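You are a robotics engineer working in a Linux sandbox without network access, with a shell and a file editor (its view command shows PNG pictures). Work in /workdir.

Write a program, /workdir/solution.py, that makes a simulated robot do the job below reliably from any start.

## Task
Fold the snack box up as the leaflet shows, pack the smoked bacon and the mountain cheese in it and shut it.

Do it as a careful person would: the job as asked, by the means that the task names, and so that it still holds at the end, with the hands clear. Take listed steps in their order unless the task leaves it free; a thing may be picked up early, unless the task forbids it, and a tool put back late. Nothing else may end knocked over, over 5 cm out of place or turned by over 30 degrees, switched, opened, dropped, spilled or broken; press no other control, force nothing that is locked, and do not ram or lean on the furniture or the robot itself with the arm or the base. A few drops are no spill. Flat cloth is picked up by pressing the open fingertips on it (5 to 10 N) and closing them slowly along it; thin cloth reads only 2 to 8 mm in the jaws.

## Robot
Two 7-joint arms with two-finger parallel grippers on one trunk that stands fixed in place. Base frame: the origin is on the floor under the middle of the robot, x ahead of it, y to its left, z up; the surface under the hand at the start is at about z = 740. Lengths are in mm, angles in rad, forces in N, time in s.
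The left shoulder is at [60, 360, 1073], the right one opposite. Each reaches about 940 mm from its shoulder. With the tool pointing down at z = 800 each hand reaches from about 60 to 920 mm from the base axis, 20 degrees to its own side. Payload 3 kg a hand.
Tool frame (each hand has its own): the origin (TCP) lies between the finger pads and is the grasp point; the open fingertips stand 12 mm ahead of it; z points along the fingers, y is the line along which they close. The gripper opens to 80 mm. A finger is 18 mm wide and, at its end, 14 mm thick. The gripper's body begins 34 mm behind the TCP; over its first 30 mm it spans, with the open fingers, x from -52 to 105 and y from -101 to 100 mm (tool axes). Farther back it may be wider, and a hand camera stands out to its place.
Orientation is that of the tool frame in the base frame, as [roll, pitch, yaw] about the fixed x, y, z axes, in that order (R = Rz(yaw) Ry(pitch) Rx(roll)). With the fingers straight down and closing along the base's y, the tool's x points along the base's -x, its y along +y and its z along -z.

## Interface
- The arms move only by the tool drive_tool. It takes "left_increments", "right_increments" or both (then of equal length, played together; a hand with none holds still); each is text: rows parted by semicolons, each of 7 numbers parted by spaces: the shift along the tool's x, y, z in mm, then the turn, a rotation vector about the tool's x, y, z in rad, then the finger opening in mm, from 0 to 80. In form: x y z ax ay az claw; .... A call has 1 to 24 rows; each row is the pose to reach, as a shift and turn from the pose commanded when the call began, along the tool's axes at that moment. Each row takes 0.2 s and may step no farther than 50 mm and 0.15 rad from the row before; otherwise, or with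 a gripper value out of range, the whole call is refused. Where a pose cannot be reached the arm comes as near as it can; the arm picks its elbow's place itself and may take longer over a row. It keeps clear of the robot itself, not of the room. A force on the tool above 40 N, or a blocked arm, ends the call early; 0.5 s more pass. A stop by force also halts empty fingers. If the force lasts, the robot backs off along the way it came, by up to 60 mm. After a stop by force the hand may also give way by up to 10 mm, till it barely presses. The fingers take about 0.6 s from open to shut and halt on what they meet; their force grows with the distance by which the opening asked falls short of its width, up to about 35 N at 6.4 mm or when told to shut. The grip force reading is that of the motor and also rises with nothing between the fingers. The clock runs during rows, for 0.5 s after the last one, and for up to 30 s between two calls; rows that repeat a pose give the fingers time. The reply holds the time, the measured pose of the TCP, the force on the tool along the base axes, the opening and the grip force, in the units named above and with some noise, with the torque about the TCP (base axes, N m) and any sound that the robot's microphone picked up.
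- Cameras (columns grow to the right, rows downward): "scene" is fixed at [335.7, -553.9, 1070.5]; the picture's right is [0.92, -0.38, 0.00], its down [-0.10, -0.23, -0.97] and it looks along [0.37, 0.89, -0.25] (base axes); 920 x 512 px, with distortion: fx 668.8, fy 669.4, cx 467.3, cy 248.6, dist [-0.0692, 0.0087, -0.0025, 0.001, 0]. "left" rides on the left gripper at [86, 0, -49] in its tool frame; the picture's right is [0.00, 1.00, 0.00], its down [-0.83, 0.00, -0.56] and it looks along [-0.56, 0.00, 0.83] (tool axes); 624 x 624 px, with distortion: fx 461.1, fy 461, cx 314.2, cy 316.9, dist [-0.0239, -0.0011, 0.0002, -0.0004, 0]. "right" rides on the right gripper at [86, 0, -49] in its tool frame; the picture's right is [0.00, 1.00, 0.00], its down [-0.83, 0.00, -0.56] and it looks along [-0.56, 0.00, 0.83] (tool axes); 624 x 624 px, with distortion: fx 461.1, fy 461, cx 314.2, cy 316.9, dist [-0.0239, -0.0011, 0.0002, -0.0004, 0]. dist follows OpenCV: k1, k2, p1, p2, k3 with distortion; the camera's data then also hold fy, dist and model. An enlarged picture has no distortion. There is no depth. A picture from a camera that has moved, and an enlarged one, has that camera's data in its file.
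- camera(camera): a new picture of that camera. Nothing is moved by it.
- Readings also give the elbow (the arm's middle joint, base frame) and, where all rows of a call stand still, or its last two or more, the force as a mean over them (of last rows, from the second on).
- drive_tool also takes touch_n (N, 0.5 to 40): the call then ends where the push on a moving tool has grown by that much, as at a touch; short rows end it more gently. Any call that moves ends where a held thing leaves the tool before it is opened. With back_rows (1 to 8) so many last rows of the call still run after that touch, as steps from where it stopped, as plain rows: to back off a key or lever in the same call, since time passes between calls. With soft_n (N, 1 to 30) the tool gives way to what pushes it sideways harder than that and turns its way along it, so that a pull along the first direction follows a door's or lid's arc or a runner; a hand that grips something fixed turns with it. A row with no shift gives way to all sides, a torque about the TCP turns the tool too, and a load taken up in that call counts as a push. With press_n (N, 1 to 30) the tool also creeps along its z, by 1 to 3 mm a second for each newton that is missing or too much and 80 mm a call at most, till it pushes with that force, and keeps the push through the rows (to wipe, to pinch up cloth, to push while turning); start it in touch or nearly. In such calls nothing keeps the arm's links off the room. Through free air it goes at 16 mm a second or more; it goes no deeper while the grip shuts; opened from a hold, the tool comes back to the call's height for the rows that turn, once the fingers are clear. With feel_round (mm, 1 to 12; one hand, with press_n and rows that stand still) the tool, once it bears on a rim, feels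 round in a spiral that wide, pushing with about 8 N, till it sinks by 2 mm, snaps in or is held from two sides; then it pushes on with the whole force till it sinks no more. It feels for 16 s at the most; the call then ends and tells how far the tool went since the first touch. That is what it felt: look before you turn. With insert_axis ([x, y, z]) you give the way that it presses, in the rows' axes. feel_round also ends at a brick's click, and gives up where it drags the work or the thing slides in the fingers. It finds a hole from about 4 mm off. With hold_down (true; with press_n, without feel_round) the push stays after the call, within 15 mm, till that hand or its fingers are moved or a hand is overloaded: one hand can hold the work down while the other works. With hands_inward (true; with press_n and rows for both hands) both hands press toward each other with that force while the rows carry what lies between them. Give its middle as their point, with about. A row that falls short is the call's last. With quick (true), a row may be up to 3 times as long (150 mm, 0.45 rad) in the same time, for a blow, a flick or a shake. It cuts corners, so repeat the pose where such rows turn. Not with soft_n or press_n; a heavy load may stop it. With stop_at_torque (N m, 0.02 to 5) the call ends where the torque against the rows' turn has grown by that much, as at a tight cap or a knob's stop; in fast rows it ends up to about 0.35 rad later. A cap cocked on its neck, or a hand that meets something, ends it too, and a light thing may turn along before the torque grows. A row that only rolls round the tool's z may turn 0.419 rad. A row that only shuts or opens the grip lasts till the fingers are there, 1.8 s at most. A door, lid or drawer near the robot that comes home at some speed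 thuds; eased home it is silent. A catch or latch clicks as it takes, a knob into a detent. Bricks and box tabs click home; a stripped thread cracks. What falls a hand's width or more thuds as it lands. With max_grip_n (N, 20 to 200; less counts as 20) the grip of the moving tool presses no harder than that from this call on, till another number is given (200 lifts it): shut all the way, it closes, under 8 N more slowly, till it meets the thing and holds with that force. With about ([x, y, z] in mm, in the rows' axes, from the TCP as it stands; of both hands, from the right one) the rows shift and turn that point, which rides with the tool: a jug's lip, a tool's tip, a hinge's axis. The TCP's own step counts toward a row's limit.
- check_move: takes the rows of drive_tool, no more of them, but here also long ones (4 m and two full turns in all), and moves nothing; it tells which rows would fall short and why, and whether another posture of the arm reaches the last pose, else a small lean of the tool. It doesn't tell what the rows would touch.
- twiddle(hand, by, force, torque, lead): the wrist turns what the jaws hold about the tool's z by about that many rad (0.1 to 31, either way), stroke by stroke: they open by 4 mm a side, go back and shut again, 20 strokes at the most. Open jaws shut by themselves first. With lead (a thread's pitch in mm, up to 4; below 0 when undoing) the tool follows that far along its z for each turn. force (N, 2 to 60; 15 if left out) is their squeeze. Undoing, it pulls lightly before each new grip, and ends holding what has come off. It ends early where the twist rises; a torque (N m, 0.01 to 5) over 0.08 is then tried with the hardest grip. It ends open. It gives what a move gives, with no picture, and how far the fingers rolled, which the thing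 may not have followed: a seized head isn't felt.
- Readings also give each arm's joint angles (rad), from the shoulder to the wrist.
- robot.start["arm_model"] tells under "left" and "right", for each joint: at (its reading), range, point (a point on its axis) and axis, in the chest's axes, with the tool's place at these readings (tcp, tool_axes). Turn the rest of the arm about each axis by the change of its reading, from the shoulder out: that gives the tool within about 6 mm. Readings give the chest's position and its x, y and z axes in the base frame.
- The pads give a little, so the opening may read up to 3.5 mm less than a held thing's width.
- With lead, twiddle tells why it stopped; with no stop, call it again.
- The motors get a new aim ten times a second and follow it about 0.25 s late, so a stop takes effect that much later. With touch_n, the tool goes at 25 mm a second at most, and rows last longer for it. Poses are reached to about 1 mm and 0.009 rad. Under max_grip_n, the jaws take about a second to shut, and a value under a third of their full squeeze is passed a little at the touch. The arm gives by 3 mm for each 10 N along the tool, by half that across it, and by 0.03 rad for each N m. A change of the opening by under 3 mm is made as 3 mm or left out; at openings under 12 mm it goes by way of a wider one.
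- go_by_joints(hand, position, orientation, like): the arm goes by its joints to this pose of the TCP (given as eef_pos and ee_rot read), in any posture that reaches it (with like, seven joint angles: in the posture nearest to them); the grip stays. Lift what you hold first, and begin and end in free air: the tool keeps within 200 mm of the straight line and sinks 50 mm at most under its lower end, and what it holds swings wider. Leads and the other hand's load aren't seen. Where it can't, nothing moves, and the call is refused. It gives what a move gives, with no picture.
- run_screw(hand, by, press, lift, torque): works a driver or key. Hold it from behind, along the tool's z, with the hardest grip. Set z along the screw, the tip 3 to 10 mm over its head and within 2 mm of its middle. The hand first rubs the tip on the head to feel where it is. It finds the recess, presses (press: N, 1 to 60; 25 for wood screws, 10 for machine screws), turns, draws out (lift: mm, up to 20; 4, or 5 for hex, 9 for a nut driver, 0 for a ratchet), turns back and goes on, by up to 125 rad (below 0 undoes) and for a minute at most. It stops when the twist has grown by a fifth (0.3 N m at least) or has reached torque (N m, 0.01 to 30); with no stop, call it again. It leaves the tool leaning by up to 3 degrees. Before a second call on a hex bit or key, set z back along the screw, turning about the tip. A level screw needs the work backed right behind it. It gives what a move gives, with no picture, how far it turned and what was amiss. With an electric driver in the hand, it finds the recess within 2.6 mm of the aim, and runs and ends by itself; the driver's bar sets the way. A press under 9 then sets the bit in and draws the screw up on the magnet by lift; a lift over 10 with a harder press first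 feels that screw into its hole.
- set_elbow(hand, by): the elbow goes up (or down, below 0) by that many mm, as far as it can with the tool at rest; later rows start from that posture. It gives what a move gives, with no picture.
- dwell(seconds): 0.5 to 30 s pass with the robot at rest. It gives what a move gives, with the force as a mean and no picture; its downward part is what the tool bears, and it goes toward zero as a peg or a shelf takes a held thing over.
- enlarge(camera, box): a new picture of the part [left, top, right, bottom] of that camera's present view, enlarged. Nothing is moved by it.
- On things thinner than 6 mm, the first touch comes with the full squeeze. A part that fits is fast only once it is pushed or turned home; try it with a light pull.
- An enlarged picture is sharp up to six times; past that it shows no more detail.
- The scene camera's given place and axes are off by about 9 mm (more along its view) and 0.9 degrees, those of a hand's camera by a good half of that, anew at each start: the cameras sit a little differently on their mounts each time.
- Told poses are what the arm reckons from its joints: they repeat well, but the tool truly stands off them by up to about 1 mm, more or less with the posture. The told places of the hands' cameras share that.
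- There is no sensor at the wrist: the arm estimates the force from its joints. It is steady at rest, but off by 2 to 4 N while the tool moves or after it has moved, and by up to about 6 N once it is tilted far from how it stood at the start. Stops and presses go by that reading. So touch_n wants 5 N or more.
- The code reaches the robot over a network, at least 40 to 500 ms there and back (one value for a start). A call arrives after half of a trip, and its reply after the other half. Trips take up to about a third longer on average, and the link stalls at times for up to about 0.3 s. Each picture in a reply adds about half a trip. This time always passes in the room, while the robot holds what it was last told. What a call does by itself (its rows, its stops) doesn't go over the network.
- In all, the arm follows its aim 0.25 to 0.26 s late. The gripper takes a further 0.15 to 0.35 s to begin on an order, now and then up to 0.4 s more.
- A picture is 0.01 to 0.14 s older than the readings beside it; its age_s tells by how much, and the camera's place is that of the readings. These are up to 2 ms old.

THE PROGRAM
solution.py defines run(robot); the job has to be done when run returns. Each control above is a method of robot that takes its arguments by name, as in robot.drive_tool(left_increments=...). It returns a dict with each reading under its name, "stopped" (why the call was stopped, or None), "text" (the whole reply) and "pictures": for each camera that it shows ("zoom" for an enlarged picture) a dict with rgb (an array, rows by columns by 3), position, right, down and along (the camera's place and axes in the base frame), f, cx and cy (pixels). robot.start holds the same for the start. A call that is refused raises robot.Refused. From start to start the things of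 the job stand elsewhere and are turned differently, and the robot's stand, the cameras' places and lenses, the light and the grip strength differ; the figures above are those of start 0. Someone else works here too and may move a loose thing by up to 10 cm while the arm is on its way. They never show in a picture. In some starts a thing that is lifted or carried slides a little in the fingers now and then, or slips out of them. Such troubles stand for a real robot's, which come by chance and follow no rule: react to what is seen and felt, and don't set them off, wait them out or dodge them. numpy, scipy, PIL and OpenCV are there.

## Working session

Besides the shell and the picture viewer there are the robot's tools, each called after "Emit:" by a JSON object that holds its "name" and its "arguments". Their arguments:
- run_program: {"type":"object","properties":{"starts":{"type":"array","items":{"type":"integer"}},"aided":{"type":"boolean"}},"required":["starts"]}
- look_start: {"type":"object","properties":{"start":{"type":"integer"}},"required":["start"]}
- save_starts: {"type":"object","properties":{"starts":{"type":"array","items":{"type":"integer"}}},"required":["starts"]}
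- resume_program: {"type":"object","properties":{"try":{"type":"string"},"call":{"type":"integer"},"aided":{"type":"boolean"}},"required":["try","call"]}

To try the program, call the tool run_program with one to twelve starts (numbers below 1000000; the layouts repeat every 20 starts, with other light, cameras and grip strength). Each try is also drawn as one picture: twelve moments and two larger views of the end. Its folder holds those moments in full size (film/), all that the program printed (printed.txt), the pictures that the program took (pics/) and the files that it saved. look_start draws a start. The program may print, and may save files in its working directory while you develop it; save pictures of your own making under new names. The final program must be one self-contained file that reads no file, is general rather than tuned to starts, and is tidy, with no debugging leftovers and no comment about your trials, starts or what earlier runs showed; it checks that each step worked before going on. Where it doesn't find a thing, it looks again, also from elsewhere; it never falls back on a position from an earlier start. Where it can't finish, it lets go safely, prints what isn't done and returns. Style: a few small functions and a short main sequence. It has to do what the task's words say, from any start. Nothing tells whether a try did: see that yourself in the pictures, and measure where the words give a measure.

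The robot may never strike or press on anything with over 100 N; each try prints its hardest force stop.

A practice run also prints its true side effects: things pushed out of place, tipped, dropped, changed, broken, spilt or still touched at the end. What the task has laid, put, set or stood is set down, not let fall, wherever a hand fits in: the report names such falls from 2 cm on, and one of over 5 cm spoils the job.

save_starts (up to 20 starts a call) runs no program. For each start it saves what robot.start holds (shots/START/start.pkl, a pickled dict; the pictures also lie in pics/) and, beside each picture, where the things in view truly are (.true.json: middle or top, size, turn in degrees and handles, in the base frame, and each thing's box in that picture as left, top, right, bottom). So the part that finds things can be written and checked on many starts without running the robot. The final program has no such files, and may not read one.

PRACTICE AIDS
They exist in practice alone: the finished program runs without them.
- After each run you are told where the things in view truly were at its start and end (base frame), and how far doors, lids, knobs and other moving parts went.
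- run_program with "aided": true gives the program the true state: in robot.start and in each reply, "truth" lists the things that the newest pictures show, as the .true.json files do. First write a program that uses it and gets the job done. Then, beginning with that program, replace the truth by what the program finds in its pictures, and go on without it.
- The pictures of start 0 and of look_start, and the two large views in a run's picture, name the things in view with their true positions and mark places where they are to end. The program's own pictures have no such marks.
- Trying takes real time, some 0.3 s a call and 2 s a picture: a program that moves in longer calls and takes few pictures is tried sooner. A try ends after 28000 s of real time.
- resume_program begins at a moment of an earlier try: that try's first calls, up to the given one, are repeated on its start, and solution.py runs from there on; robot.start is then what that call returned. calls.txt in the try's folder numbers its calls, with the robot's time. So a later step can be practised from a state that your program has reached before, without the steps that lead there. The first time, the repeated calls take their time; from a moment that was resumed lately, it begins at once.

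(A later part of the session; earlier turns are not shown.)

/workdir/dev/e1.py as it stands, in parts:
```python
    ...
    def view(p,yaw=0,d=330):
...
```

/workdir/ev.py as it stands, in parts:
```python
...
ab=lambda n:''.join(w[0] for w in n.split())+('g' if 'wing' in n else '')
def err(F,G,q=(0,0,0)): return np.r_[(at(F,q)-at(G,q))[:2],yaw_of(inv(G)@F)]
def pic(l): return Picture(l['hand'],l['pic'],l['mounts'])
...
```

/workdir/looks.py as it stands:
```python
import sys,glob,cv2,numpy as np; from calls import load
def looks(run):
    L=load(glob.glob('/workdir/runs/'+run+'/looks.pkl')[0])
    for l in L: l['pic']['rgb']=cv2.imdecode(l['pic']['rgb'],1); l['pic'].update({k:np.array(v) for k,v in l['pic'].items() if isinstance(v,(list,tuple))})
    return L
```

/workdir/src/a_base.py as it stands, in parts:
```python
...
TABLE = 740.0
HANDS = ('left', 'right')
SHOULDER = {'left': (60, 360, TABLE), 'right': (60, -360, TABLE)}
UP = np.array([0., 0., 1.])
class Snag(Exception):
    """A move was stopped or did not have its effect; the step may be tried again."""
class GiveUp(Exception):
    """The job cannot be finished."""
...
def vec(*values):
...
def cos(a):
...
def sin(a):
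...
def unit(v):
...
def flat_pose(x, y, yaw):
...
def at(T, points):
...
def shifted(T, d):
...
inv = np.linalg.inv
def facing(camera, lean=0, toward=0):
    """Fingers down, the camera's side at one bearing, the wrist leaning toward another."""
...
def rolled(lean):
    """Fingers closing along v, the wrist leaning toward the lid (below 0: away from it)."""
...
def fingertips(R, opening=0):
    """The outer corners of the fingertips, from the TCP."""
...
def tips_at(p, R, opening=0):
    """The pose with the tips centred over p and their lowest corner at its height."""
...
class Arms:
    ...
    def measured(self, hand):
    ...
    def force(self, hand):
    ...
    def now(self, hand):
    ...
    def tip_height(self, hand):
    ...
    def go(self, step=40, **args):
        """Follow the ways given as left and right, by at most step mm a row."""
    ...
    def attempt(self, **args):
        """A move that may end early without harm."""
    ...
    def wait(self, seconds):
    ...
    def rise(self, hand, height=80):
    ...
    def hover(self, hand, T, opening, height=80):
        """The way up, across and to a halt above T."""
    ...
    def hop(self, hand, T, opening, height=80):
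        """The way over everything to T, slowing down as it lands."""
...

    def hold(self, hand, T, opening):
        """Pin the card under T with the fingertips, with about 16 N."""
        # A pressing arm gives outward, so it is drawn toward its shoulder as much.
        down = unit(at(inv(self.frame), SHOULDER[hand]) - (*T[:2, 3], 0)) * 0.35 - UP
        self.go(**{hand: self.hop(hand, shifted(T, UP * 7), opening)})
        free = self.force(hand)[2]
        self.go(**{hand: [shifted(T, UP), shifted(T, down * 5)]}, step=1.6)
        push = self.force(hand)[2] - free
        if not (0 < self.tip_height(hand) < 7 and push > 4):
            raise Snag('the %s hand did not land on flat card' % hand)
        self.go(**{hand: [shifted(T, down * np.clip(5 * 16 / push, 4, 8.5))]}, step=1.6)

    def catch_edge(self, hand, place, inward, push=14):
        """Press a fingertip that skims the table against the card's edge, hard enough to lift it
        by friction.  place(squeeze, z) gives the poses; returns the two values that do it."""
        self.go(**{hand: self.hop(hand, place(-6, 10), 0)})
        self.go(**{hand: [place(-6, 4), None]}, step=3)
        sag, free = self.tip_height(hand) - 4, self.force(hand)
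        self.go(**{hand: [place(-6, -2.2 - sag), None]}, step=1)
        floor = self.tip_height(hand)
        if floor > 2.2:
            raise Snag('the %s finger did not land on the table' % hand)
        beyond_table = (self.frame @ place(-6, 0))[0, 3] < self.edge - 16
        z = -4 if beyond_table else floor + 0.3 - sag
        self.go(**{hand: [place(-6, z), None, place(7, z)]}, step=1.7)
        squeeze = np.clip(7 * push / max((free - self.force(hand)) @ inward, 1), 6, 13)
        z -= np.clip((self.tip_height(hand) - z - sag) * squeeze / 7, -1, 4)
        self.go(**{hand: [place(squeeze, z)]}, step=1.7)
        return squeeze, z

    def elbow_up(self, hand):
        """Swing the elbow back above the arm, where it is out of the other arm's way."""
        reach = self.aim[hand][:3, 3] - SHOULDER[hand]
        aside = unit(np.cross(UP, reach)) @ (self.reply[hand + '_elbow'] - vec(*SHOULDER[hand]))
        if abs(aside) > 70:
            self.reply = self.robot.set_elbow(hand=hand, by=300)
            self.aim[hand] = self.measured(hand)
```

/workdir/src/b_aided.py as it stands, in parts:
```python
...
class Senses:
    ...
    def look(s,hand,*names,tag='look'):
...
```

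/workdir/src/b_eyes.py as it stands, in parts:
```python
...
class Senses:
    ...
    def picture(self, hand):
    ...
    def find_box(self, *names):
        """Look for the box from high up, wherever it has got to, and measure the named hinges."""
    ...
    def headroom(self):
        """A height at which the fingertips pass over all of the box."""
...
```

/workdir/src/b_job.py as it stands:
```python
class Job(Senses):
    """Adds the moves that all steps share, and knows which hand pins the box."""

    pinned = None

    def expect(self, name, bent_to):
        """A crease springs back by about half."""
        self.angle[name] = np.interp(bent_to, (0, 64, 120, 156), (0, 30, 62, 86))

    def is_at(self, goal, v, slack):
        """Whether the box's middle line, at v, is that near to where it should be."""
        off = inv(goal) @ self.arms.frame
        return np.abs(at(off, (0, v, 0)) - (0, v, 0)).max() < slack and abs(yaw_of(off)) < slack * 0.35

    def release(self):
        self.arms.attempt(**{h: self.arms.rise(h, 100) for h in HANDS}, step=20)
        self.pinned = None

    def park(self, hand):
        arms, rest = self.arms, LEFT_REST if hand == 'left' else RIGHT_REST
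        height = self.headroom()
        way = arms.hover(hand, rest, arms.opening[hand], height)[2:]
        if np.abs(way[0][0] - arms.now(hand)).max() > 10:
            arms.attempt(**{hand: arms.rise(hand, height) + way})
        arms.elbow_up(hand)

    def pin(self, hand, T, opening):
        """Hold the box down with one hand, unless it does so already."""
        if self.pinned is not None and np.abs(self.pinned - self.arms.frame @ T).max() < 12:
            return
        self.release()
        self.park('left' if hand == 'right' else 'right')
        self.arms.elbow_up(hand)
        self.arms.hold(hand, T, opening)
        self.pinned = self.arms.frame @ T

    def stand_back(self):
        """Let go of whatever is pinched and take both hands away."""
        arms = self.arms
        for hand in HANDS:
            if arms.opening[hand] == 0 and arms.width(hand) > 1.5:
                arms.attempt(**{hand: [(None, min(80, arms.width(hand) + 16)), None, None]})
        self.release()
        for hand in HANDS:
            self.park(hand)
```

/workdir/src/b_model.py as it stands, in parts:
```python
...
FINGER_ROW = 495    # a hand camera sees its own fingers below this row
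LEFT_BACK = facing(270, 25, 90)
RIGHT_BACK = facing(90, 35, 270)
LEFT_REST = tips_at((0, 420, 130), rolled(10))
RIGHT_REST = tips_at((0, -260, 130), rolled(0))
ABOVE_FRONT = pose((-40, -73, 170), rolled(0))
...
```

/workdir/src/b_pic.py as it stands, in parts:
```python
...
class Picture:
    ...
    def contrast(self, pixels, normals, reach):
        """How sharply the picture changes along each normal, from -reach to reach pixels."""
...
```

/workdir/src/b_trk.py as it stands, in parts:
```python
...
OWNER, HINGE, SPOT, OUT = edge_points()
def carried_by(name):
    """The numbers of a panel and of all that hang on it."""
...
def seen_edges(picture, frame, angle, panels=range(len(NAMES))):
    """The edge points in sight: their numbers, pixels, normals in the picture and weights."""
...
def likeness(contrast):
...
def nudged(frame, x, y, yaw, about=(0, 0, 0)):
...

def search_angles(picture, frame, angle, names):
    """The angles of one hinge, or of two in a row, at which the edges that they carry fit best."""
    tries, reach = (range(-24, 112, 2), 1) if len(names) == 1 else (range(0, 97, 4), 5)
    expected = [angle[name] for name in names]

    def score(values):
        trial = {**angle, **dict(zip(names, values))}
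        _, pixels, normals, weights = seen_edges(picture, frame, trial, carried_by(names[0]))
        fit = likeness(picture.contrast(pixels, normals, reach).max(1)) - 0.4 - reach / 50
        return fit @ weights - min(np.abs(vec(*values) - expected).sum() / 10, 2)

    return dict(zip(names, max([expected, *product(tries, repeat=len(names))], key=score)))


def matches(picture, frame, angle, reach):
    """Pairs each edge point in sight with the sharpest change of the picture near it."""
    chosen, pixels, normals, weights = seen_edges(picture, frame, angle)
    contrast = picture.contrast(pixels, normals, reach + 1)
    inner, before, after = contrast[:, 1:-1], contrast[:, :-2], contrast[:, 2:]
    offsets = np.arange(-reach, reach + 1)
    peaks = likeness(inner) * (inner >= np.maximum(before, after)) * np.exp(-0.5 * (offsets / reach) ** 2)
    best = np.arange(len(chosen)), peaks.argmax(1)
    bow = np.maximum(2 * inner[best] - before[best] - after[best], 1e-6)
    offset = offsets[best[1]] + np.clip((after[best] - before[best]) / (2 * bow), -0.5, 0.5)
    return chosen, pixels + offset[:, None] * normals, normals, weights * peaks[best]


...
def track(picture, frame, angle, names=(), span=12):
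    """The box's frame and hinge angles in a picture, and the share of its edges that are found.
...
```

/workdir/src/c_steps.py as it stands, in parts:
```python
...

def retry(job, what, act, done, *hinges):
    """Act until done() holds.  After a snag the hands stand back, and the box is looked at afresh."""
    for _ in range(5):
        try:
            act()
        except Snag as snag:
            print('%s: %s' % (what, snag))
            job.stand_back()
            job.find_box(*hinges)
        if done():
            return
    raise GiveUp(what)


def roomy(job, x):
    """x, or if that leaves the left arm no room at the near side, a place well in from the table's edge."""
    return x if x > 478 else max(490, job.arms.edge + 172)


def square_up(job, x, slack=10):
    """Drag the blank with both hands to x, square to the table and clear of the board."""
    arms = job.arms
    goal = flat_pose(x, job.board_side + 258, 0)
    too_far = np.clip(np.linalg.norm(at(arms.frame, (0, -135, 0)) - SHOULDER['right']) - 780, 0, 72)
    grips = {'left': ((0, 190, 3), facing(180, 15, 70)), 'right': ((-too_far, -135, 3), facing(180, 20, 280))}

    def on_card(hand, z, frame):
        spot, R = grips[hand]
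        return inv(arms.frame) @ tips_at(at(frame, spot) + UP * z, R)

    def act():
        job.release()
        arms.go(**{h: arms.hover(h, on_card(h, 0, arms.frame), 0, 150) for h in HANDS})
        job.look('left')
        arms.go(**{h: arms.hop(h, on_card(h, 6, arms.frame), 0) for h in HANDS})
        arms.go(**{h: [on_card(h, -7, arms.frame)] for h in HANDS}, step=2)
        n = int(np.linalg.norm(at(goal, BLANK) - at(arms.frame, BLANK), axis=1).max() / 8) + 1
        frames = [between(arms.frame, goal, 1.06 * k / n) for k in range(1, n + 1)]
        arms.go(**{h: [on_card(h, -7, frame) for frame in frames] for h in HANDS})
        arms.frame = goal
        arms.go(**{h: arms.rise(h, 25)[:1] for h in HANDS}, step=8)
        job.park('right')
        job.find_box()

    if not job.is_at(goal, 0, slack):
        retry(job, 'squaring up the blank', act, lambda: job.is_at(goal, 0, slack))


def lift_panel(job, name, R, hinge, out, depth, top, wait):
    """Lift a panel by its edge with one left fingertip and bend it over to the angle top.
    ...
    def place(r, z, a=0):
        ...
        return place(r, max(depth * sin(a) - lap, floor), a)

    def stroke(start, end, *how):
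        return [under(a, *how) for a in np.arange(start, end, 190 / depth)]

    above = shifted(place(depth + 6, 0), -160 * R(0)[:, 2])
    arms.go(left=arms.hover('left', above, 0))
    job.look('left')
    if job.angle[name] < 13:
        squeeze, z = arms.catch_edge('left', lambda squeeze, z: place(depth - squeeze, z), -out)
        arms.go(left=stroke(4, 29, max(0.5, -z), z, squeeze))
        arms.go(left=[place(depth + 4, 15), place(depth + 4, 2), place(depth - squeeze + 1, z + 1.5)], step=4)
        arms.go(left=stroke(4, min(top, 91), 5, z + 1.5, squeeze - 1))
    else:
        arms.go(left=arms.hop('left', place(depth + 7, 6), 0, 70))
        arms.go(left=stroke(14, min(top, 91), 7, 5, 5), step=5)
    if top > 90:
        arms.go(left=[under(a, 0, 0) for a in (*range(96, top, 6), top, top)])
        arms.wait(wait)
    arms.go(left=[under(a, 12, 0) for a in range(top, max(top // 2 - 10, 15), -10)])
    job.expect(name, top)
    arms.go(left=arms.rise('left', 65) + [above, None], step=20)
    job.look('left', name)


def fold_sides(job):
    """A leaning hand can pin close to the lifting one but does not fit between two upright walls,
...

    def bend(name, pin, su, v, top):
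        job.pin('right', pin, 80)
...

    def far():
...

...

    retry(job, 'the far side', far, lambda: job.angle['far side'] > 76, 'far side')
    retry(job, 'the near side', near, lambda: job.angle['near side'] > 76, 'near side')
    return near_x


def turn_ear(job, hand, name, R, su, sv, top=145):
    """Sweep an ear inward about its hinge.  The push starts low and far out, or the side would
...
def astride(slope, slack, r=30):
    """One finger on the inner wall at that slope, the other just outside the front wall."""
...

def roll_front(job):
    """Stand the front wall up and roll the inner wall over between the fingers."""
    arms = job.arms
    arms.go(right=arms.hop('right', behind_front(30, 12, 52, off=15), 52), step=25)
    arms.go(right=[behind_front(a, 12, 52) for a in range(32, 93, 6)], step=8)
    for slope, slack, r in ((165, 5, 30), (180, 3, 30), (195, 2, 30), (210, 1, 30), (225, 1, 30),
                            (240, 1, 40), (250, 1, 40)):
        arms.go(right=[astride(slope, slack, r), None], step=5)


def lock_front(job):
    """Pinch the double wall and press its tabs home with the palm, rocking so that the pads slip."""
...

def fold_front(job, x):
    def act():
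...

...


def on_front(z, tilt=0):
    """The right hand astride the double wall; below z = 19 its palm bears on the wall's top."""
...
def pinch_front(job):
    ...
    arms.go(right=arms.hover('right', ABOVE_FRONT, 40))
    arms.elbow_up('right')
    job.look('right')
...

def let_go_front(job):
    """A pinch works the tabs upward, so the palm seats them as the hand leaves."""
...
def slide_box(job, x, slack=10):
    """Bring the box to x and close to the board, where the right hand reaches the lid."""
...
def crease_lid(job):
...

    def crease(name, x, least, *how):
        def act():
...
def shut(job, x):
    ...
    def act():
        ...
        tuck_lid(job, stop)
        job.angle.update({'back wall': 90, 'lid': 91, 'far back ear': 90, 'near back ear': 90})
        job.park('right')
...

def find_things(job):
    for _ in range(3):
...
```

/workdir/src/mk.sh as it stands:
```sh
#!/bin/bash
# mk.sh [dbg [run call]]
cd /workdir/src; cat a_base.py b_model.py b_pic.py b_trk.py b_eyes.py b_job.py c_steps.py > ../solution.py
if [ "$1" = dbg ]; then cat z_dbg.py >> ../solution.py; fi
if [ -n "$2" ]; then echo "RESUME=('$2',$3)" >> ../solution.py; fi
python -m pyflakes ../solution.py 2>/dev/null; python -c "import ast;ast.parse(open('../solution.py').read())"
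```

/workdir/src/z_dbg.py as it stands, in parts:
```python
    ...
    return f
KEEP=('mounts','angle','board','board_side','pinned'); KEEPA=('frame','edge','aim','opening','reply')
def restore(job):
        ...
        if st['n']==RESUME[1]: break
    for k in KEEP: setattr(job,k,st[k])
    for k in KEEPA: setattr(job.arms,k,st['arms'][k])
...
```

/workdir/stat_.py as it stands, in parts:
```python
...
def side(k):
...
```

View /workdir/view/m.png

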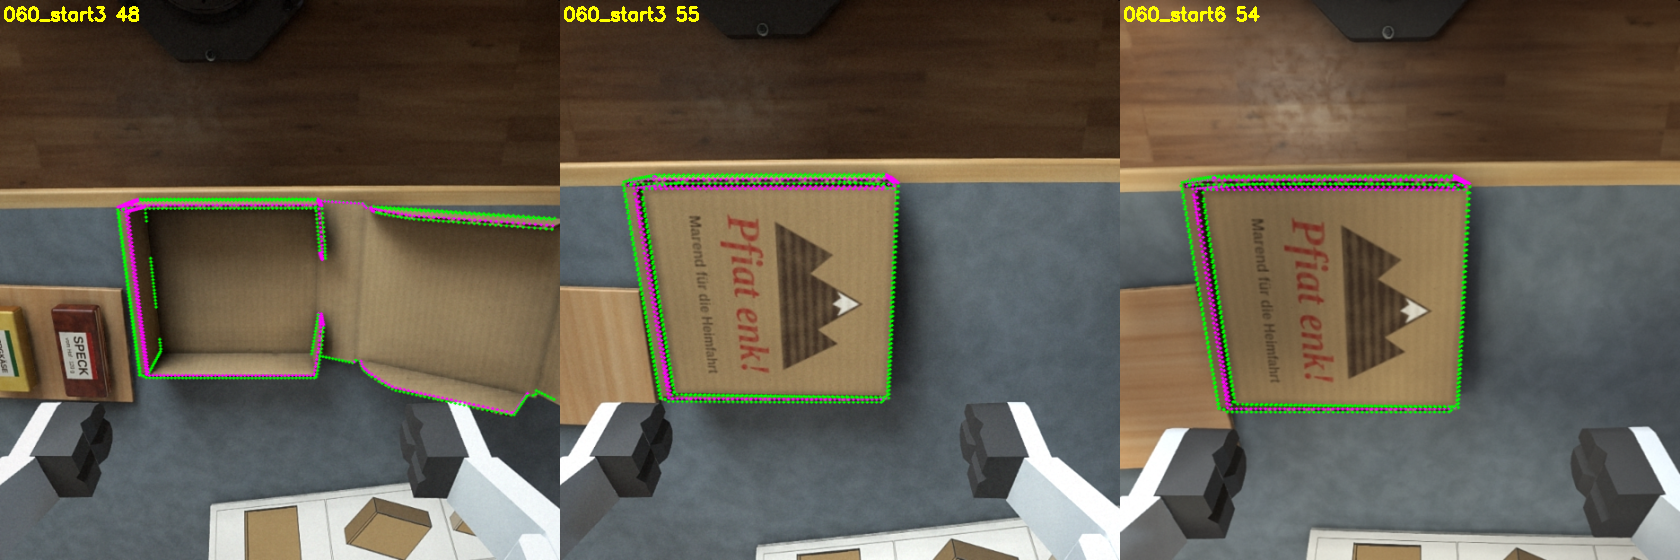

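```bash
cd /workdir/src; cat > /workdir/ed.py <<'E'
def sub(f,a,b):
    f='/workdir/src/'+f; s=open(f).read(); assert s.count(a)==1,(f,a,s.count(a)); open(f,'w').write(s.replace(a,b))
def block(f,start,end,b):
    f='/workdir/src/'+f; s=open(f).read(); assert s.count(start)==1,(f,start,s.count(start)); i=s.index(start); j=s.index(end,i+1) if end else len(s); open(f,'w').write(s[:i]+b+s[j:])
E
cd /workdir; python - <<'E'
from ed import *
# ---- arms
block('a_base.py','    def hold(self','    def catch_edge','''    def hold(self, hand, T, opening, force):
        """Pin the card under T with the fingertips."""
        # A pressing arm gives outward, so it is drawn toward its shoulder as much.
        down = unit(at(inv(self.frame), SHOULDER[hand]) - (*T[:2, 3], 0)) * 0.35 - UP
        self.go(**{hand: self.hop(hand, shifted(T, UP * 7), opening)})
        free = self.force(hand)[2]
        self.go(**{hand: [shifted(T, UP), shifted(T, down * 5)]}, step=1.6)
        push = self.force(hand)[2] - free
        if not (1 < self.tip_height(hand) < 7 and push > 4):
            raise Snag('the %s hand did not land on flat card' % hand)
        self.go(**{hand: [shifted(T, down * np.clip(5 * force / push, 4, 0.56 * force))]}, step=1.6)

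''')
sub('a_base.py','def catch_edge(self, hand, place, inward, push=14):','def catch_edge(self, hand, place, inward, push):')
block('a_base.py','    def elbow_up',None,'''    def straighten(self, hand):
        """Undo a flipped wrist, and swing the elbow back above the arm, out of the other arm's way."""
        joints = self.reply[hand + '_joint angles']
        reach = self.aim[hand][:3, 3] - SHOULDER[hand]
        aside = unit(np.cross(UP, reach)) @ (self.reply[hand + '_elbow'] - vec(*SHOULDER[hand]))
        if joints[5] < 0 or abs(joints[4]) > 1.9:
            self.attempt(**{hand: self.rise(hand, 260)})
            self.reply = self.robot.go_by_joints(
                hand=hand, position=[450, 1.1 * SHOULDER[hand][1], TABLE + 300], orientation=[np.pi, 0, np.pi],
                like=[0, 0, 0, 2.3, 0, 0.9, 0])
        elif abs(aside) > 70:
            self.reply = self.robot.set_elbow(hand=hand, by=300)
        self.aim[hand] = self.measured(hand)
''')
sub('b_model.py','LEFT_BACK = facing(270, 25, 90)','LEFT_BACK = facing(270, 35, 90)')
# ---- job
block('b_job.py','    pinned = None\n\n    def expect','    def is_at','''    holder = pinned = None

    def expect(self, name, bent_to):
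        """A crease springs back by about half."""
        self.angle[name] = np.interp(bent_to, (0, 55, 120, 156), (0, 18, 62, 86))

''')
block('b_job.py','    def release',None,'''    def release(self):
        self.arms.attempt(**{h: self.arms.rise(h, 100) for h in HANDS}, step=20)
        self.holder = None

    def park(self, hand):
        arms, rest = self.arms, LEFT_REST if hand == 'left' else RIGHT_REST
        height = self.headroom()
        way = arms.hover(hand, rest, arms.opening[hand], height)[2:]
        if np.abs(way[0][0] - arms.now(hand)).max() > 10:
            arms.attempt(**{hand: arms.rise(hand, height) + way})
        arms.straighten(hand)

    def pin(self, hand, T, opening, force=15):
        """Hold the box down with one hand, unless it does so already."""
        if self.holder == (hand, force) and np.abs(self.pinned - self.arms.frame @ T).max() < 8:
            return
        self.release()
        self.park('left' if hand == 'right' else 'right')
        self.arms.straighten(hand)
        self.arms.hold(hand, T, opening, force)
        self.holder, self.pinned = (hand, force), self.arms.frame @ T

    def stand_back(self):
        """Set down or let go of whatever is between the fingers, and take both hands away."""
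        arms = self.arms
        for hand in sorted(HANDS, key=lambda hand: hand in (self.holder or ())):
            width = arms.width(hand)
            if arms.opening[hand] == 0 and width > 40:
                arms.attempt(**{hand: [shifted(arms.now(hand), UP * (5 - arms.tip_height(hand)))]}, step=5, touch_n=8)
            if 1.5 < width < 60:
                arms.attempt(**{hand: [(None, min(width + 24, 66)), None, None]})
            arms.attempt(**{hand: arms.rise(hand, 100)}, step=15)
        self.holder = None
        for hand in HANDS:
            self.park(hand)
''')
# ---- steps
block('c_steps.py','def retry','def roomy','''def retry(job, what, act, done, *hinges):
    """Act until done() holds.  After a snag the hands stand back, and the box is looked at afresh."""
    for tries in range(7):
        try:
            if tries and done():
                return
            if tries < 6:
                act()
        except Snag as snag:
            print('%s: %s' % (what, snag))
            job.stand_back()
            job.find_box(*hinges)
    raise GiveUp(what)


''')
sub('c_steps.py','goal = flat_pose(x, job.board_side + 258, 0)','goal = flat_pose(x, max(job.board_side + 258, 130), 0)')
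sub('c_steps.py',"if job.angle[name] < 13:\n        squeeze, z = arms.catch_edge('left', lambda squeeze, z: place(depth - squeeze, z), -out)","if job.angle[name] < 15:\n        squeeze, z = arms.catch_edge('left', lambda squeeze, z: place(depth - squeeze, z), -out, 13)")
sub('c_steps.py',"""    arms.go(left=arms.rise('left', 65) + [above, None], step=20)
    job.look('left', name)
""","""    arms.go(left=arms.rise('left', 65) + [above, None], step=20)
    if top > 90:
        job.look('left', name)
""")
block('c_steps.py','    def bend(name, pin','    retry(job, \'the far side\'','''    def bend(name, pin, force, su, v, top):
        job.pin('right', pin, 80, force)
        lift_panel(job, name, lambda a: LEFT_BACK, (91.5 * su, v), (su, 0), 47.5, top, 6)

    def far():
        square_up(job, far_x)
        bend('far side', tips_at((-55, -22, 3), RIGHT_BACK, 80), 14, 1, 22, 154)

    def near():
        square_up(job, near_x, 12)
        if job.angle['near side'] < 30:
            job.angle['near side'] = 0
            bend('near side', tips_at((-16, -25, 3), RIGHT_BACK, 80), 23, -1, 22, 55)
        bend('near side', tips_at((-10, -56, 3), facing(180, 10, 0), 80), 18, -1, 66, 156)

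''')
block('c_steps.py','    for slope, slack, r in ((165','def fold_front','''    for slope, slack in ((165, 5), (180, 3), (195, 2)):
        arms.go(right=[astride(slope, slack), None], step=5)


def press_tabs(job):
    """Pinch the double wall and press its tabs home with the palm, rocking so that the pads slip."""
    arms = job.arms

    def rocking(z, tilt):
        return [on_front(z, a) for a in (tilt, tilt, -tilt, -tilt, 0, 0)]

    arms.heard, z = '', 14
    for slope, r in ((210, 30), (225, 30), (240, 40), (250, 40)):
        arms.attempt(right=[astride(slope, 1, r), None], step=5)
    arms.attempt(right=[(on_front(23), 0), None, None, None], max_grip_n=20)
    arms.attempt(right=rocking(23, 6))
    if not 4 < arms.width('right') < 20:
        raise Snag('the double wall is not between the fingers')
    for tilt in (4, 4, 4, 4, 6, 9, 12, 15):
        arms.attempt(right=rocking(z, tilt), step=4)
        if 'click' in arms.heard:
            return True
        z = max(2, z - np.clip((31 - arms.force('right')[2]) / 2, 0, 4))
    arms.attempt(right=[on_front(21), (None, 24), None, None], step=6)
    return False


''')
sub('c_steps.py','''        roll_front(job)
        lock_front(job)
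''','''        roll_front(job)
        if not any(press_tabs(job) for _ in range(3)):
            raise GiveUp('pressing the tabs home')
        job.angle.update({'front wall': 89.5, 'wall top': 88, 'inner wall': 91.5, 'far side': 89.3, 'near side': 89.3,
                          'far front ear': 89.6, 'near front ear': 89.6})
        let_go_front(job)
''')
sub('c_steps.py',"""    job.release()
    arms.go(right=[ABOVE_FRONT, None])""","""    job.release()
    job.park('left')
    arms.go(right=[ABOVE_FRONT, None])""")
sub('c_steps.py',"arms.elbow_up('right')","arms.straighten('right')")
block('c_steps.py','    def crease(name','    return near_x\n\n\n# ---','''    def crease(name, x, least, u, force, *how):
        def act():
            slide_box(job, x)
            job.pin('right', tips_at((u, 203, 3), RIGHT_BACK, 72), 72, force)
            lift_panel(job, name, *how)

        retry(job, 'the ' + name, act, lambda: job.angle[name] > least, name)

    crease('far wing', far_x, 81, -10, 14, lambda a: LEFT_BACK, (87, 255), (1, 0), 39, 158, 5)
    crease('near wing', near_x, 81, 10, 23, lambda a: LEFT_BACK, (-87, 255), (-1, 0), 39, 158, 5)
    crease('flap', near_x, 45, 0, 16, lambda a: rolled(np.interp(a, (30, 90), (0, 22))), (35, 327.5), (0, 1), 40, 123, 0.5)
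''')
block('c_steps.py',"        job.angle.update({'back wall': 90, 'lid': 91",'def find_things','''        job.angle.update({'back wall': 89, 'lid': 92, 'flap': 87, 'far back ear': 90, 'near back ear': 90})
        job.park('right')
        job.arms.wait(3)
        job.find_box('back wall', 'lid')

    def is_shut():
        """The last few degrees show only from the side."""
        if job.angle['back wall'] + job.angle['lid'] < 160:
            return False
        job.park('left')
        job.view('right', facing(270, 20, 270), (0, -50), 320)
        job.look('right', 'lid')
        return job.angle['back wall'] > 80 and job.angle['back wall'] + job.angle['lid'] > 177

    retry(job, 'shutting the lid', act, is_shut, 'back wall', 'lid')


''')
# ---- tracker
block('b_trk.py','def search_angles','def matches','''def search_angles(picture, frame, angle, names):
    """The angles of one hinge, or of two in a row, at which the edges that they carry fit best.
    An edge of the picture that the rest of the box accounts for speaks for no angle."""
    tries, reach = (range(-24, 112, 2), 1) if len(names) == 1 else (range(0, 97, 4), 5)
    expected, loose = [angle[name] for name in names], carried_by(names[0])
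    free = np.ones(picture.warmth.shape, np.uint8)
    _, pixels, normals, _ = seen_edges(picture, frame, {**angle, names[0]: 0}, np.setdiff1d(OWNER, loose))
    for pixel, along in zip(pixels, normals[:, ::-1] * (3, -3)):
        cv2.line(free, np.int32(pixel - along), np.int32(pixel + along), 0, 2 * reach + 1)

    def score(values):
        _, pixels, normals, weights = seen_edges(picture, frame, {**angle, **dict(zip(names, values))}, loose)
        fit = likeness(picture.contrast(pixels, normals, reach).max(1)) - 0.4 - reach / 50
        fit = np.where(free[tuple(np.int32(pixels).T[::-1])], fit, np.minimum(fit, 0))
        return fit @ weights - min(np.abs(vec(*values) - expected).sum() / 10, 2)

    return dict(zip(names, max([expected, *product(tries, repeat=len(names))], key=score)))


''')
sub('z_dbg.py',"'board_side','pinned')","'board_side','pinned','holder')")
sub('z_dbg.py',"setattr(job,k,st[k])","setattr(job,k,st.get(k))")
E
grep -n "elbow_up" src/[abc]_*.py | grep -v aided; src/mk.sh dbg; cat > ev2.py <<'E'
from ev import *
import glob
if __name__=='__main__':
  bad=[]
  for d in sorted(glob.glob('/workdir/runs/'+sys.argv[1])):
    r=d.split('/')[-1]; L=looks(r); out=[]
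    for i,l in enumerate(L):
        if l['tag'] not in('look','find') or not l['names']: continue
        P=pic(l); F0,A0=l['prior']; F,A,sh=track(P,l['frame'] if l['tag']=='find' and l['frame'] is not None else F0,A0,l['names'],20 if l['tag']=='find' else 12)
        e=[(ab(n),round(A[n]),round(l['angle'][n])) for n in l['names'] if n in l['truth']]
        if any(abs(a-b)>3.5 for _,a,b in e) or len(l['names'])>1: out.append('#%d %s'%(i,' '.join('%s=%d(%d)'%x for x in e)))
    print(r,'; '.join(out))
E
time python ev2.py '060_*'
```

```text
060_start0 #18 ns=12(16); #20 ns=13(21); #22 ns=-2(18); #26 ns=13(20)
060_start12 #50 f=-4(0)
060_start17 #16 ns=-4(0); #36 nwg=-6(0); #38 nwg=-4(0); #42 nwg=-4(0); #52 l=3(5); #59 bw=90(90) l=92(93); #60 bw=90(89) l=92(93)
060_start3 #18 ns=4(0); #38 nwg=-8(0); #48 l=0(-1); #55 bw=91(90) l=91(91); #56 bw=91(89) l=92(92); #57 bw=90(89) l=92(93); #58 bw=90(89) l=93(93); #59 bw=90(89) l=93(93)
060_start6 #18 ns=14(18); #36 nwg=79(72); #46 l=3(-1); #53 bw=89(88) l=92(92); #54 bw=99(88) l=83(93)
060_start8 #20 ns=-18(4); #28 fbe=79(83); #42 nwg=-4(0); #44 nwg=-4(0); #48 nwg=-6(0)
real	0m57.749s
user	1m3.742s
sys	0m2.266s
```

```bash
cd /workdir; cat > ev3.py <<'E'
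from ev import *
import glob
rng=np.random.default_rng(1); good=[]; badd=[]
for r in sys.argv[1:]:
    L=looks(r)
    for i,l in enumerate(L):
        if l['tag']!='look' or l['names'] or l['frame'] is None: continue
        P=pic(l); F0,A0=l['prior']; w=l['where'][2]
        good.append((w,track(P,F0,A0)[2]))
        for k in range(4):
            a=rng.choice([0,90,180,270,rng.uniform(0,360),rng.uniform(0,360)]); d=rng.uniform(20,100)
            F,A,sh=track(P,nudged(l['frame'],d*cos(a),d*sin(a),rng.choice([0,0,rng.normal()*6])),A0)
            if np.abs(err(F,l['frame'],(0,50,0))[:2]).max()>6: badd.append((w,sh,d,a))
for w in sorted({g[0] for g in good}):
    print(w,'good',np.percentile([g[1] for g in good if g[0]==w],(0,25,50,100))*100,'moved',np.percentile([g[1] for g in badd if g[0]==w],(50,75,90,100))*100)
E
time python ev3.py 060_start3 060_start17 060_start8
```

```text
act good [73.2 73.5 80.8 91.9] moved [17.3 22.8 32.9 43.1]
let_go_front good [64.5 68.9 71.6 75.3] moved [32.8 40.3 46.8 55.4]
lift_panel good [76.5 80.1 88.5 95.2] moved [20.1 31.6 41.7 62.9]
pinch_front good [64.1 69.9 72.1 76. ] moved [28.6 32.8 46.2 60.4]
raise_front good [74.9 78.3 81.7 84.6] moved [14.4 17.9 29.4 39.8]
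real	0m45.135s
user	1m16.469s
sys	0m4.188s
```

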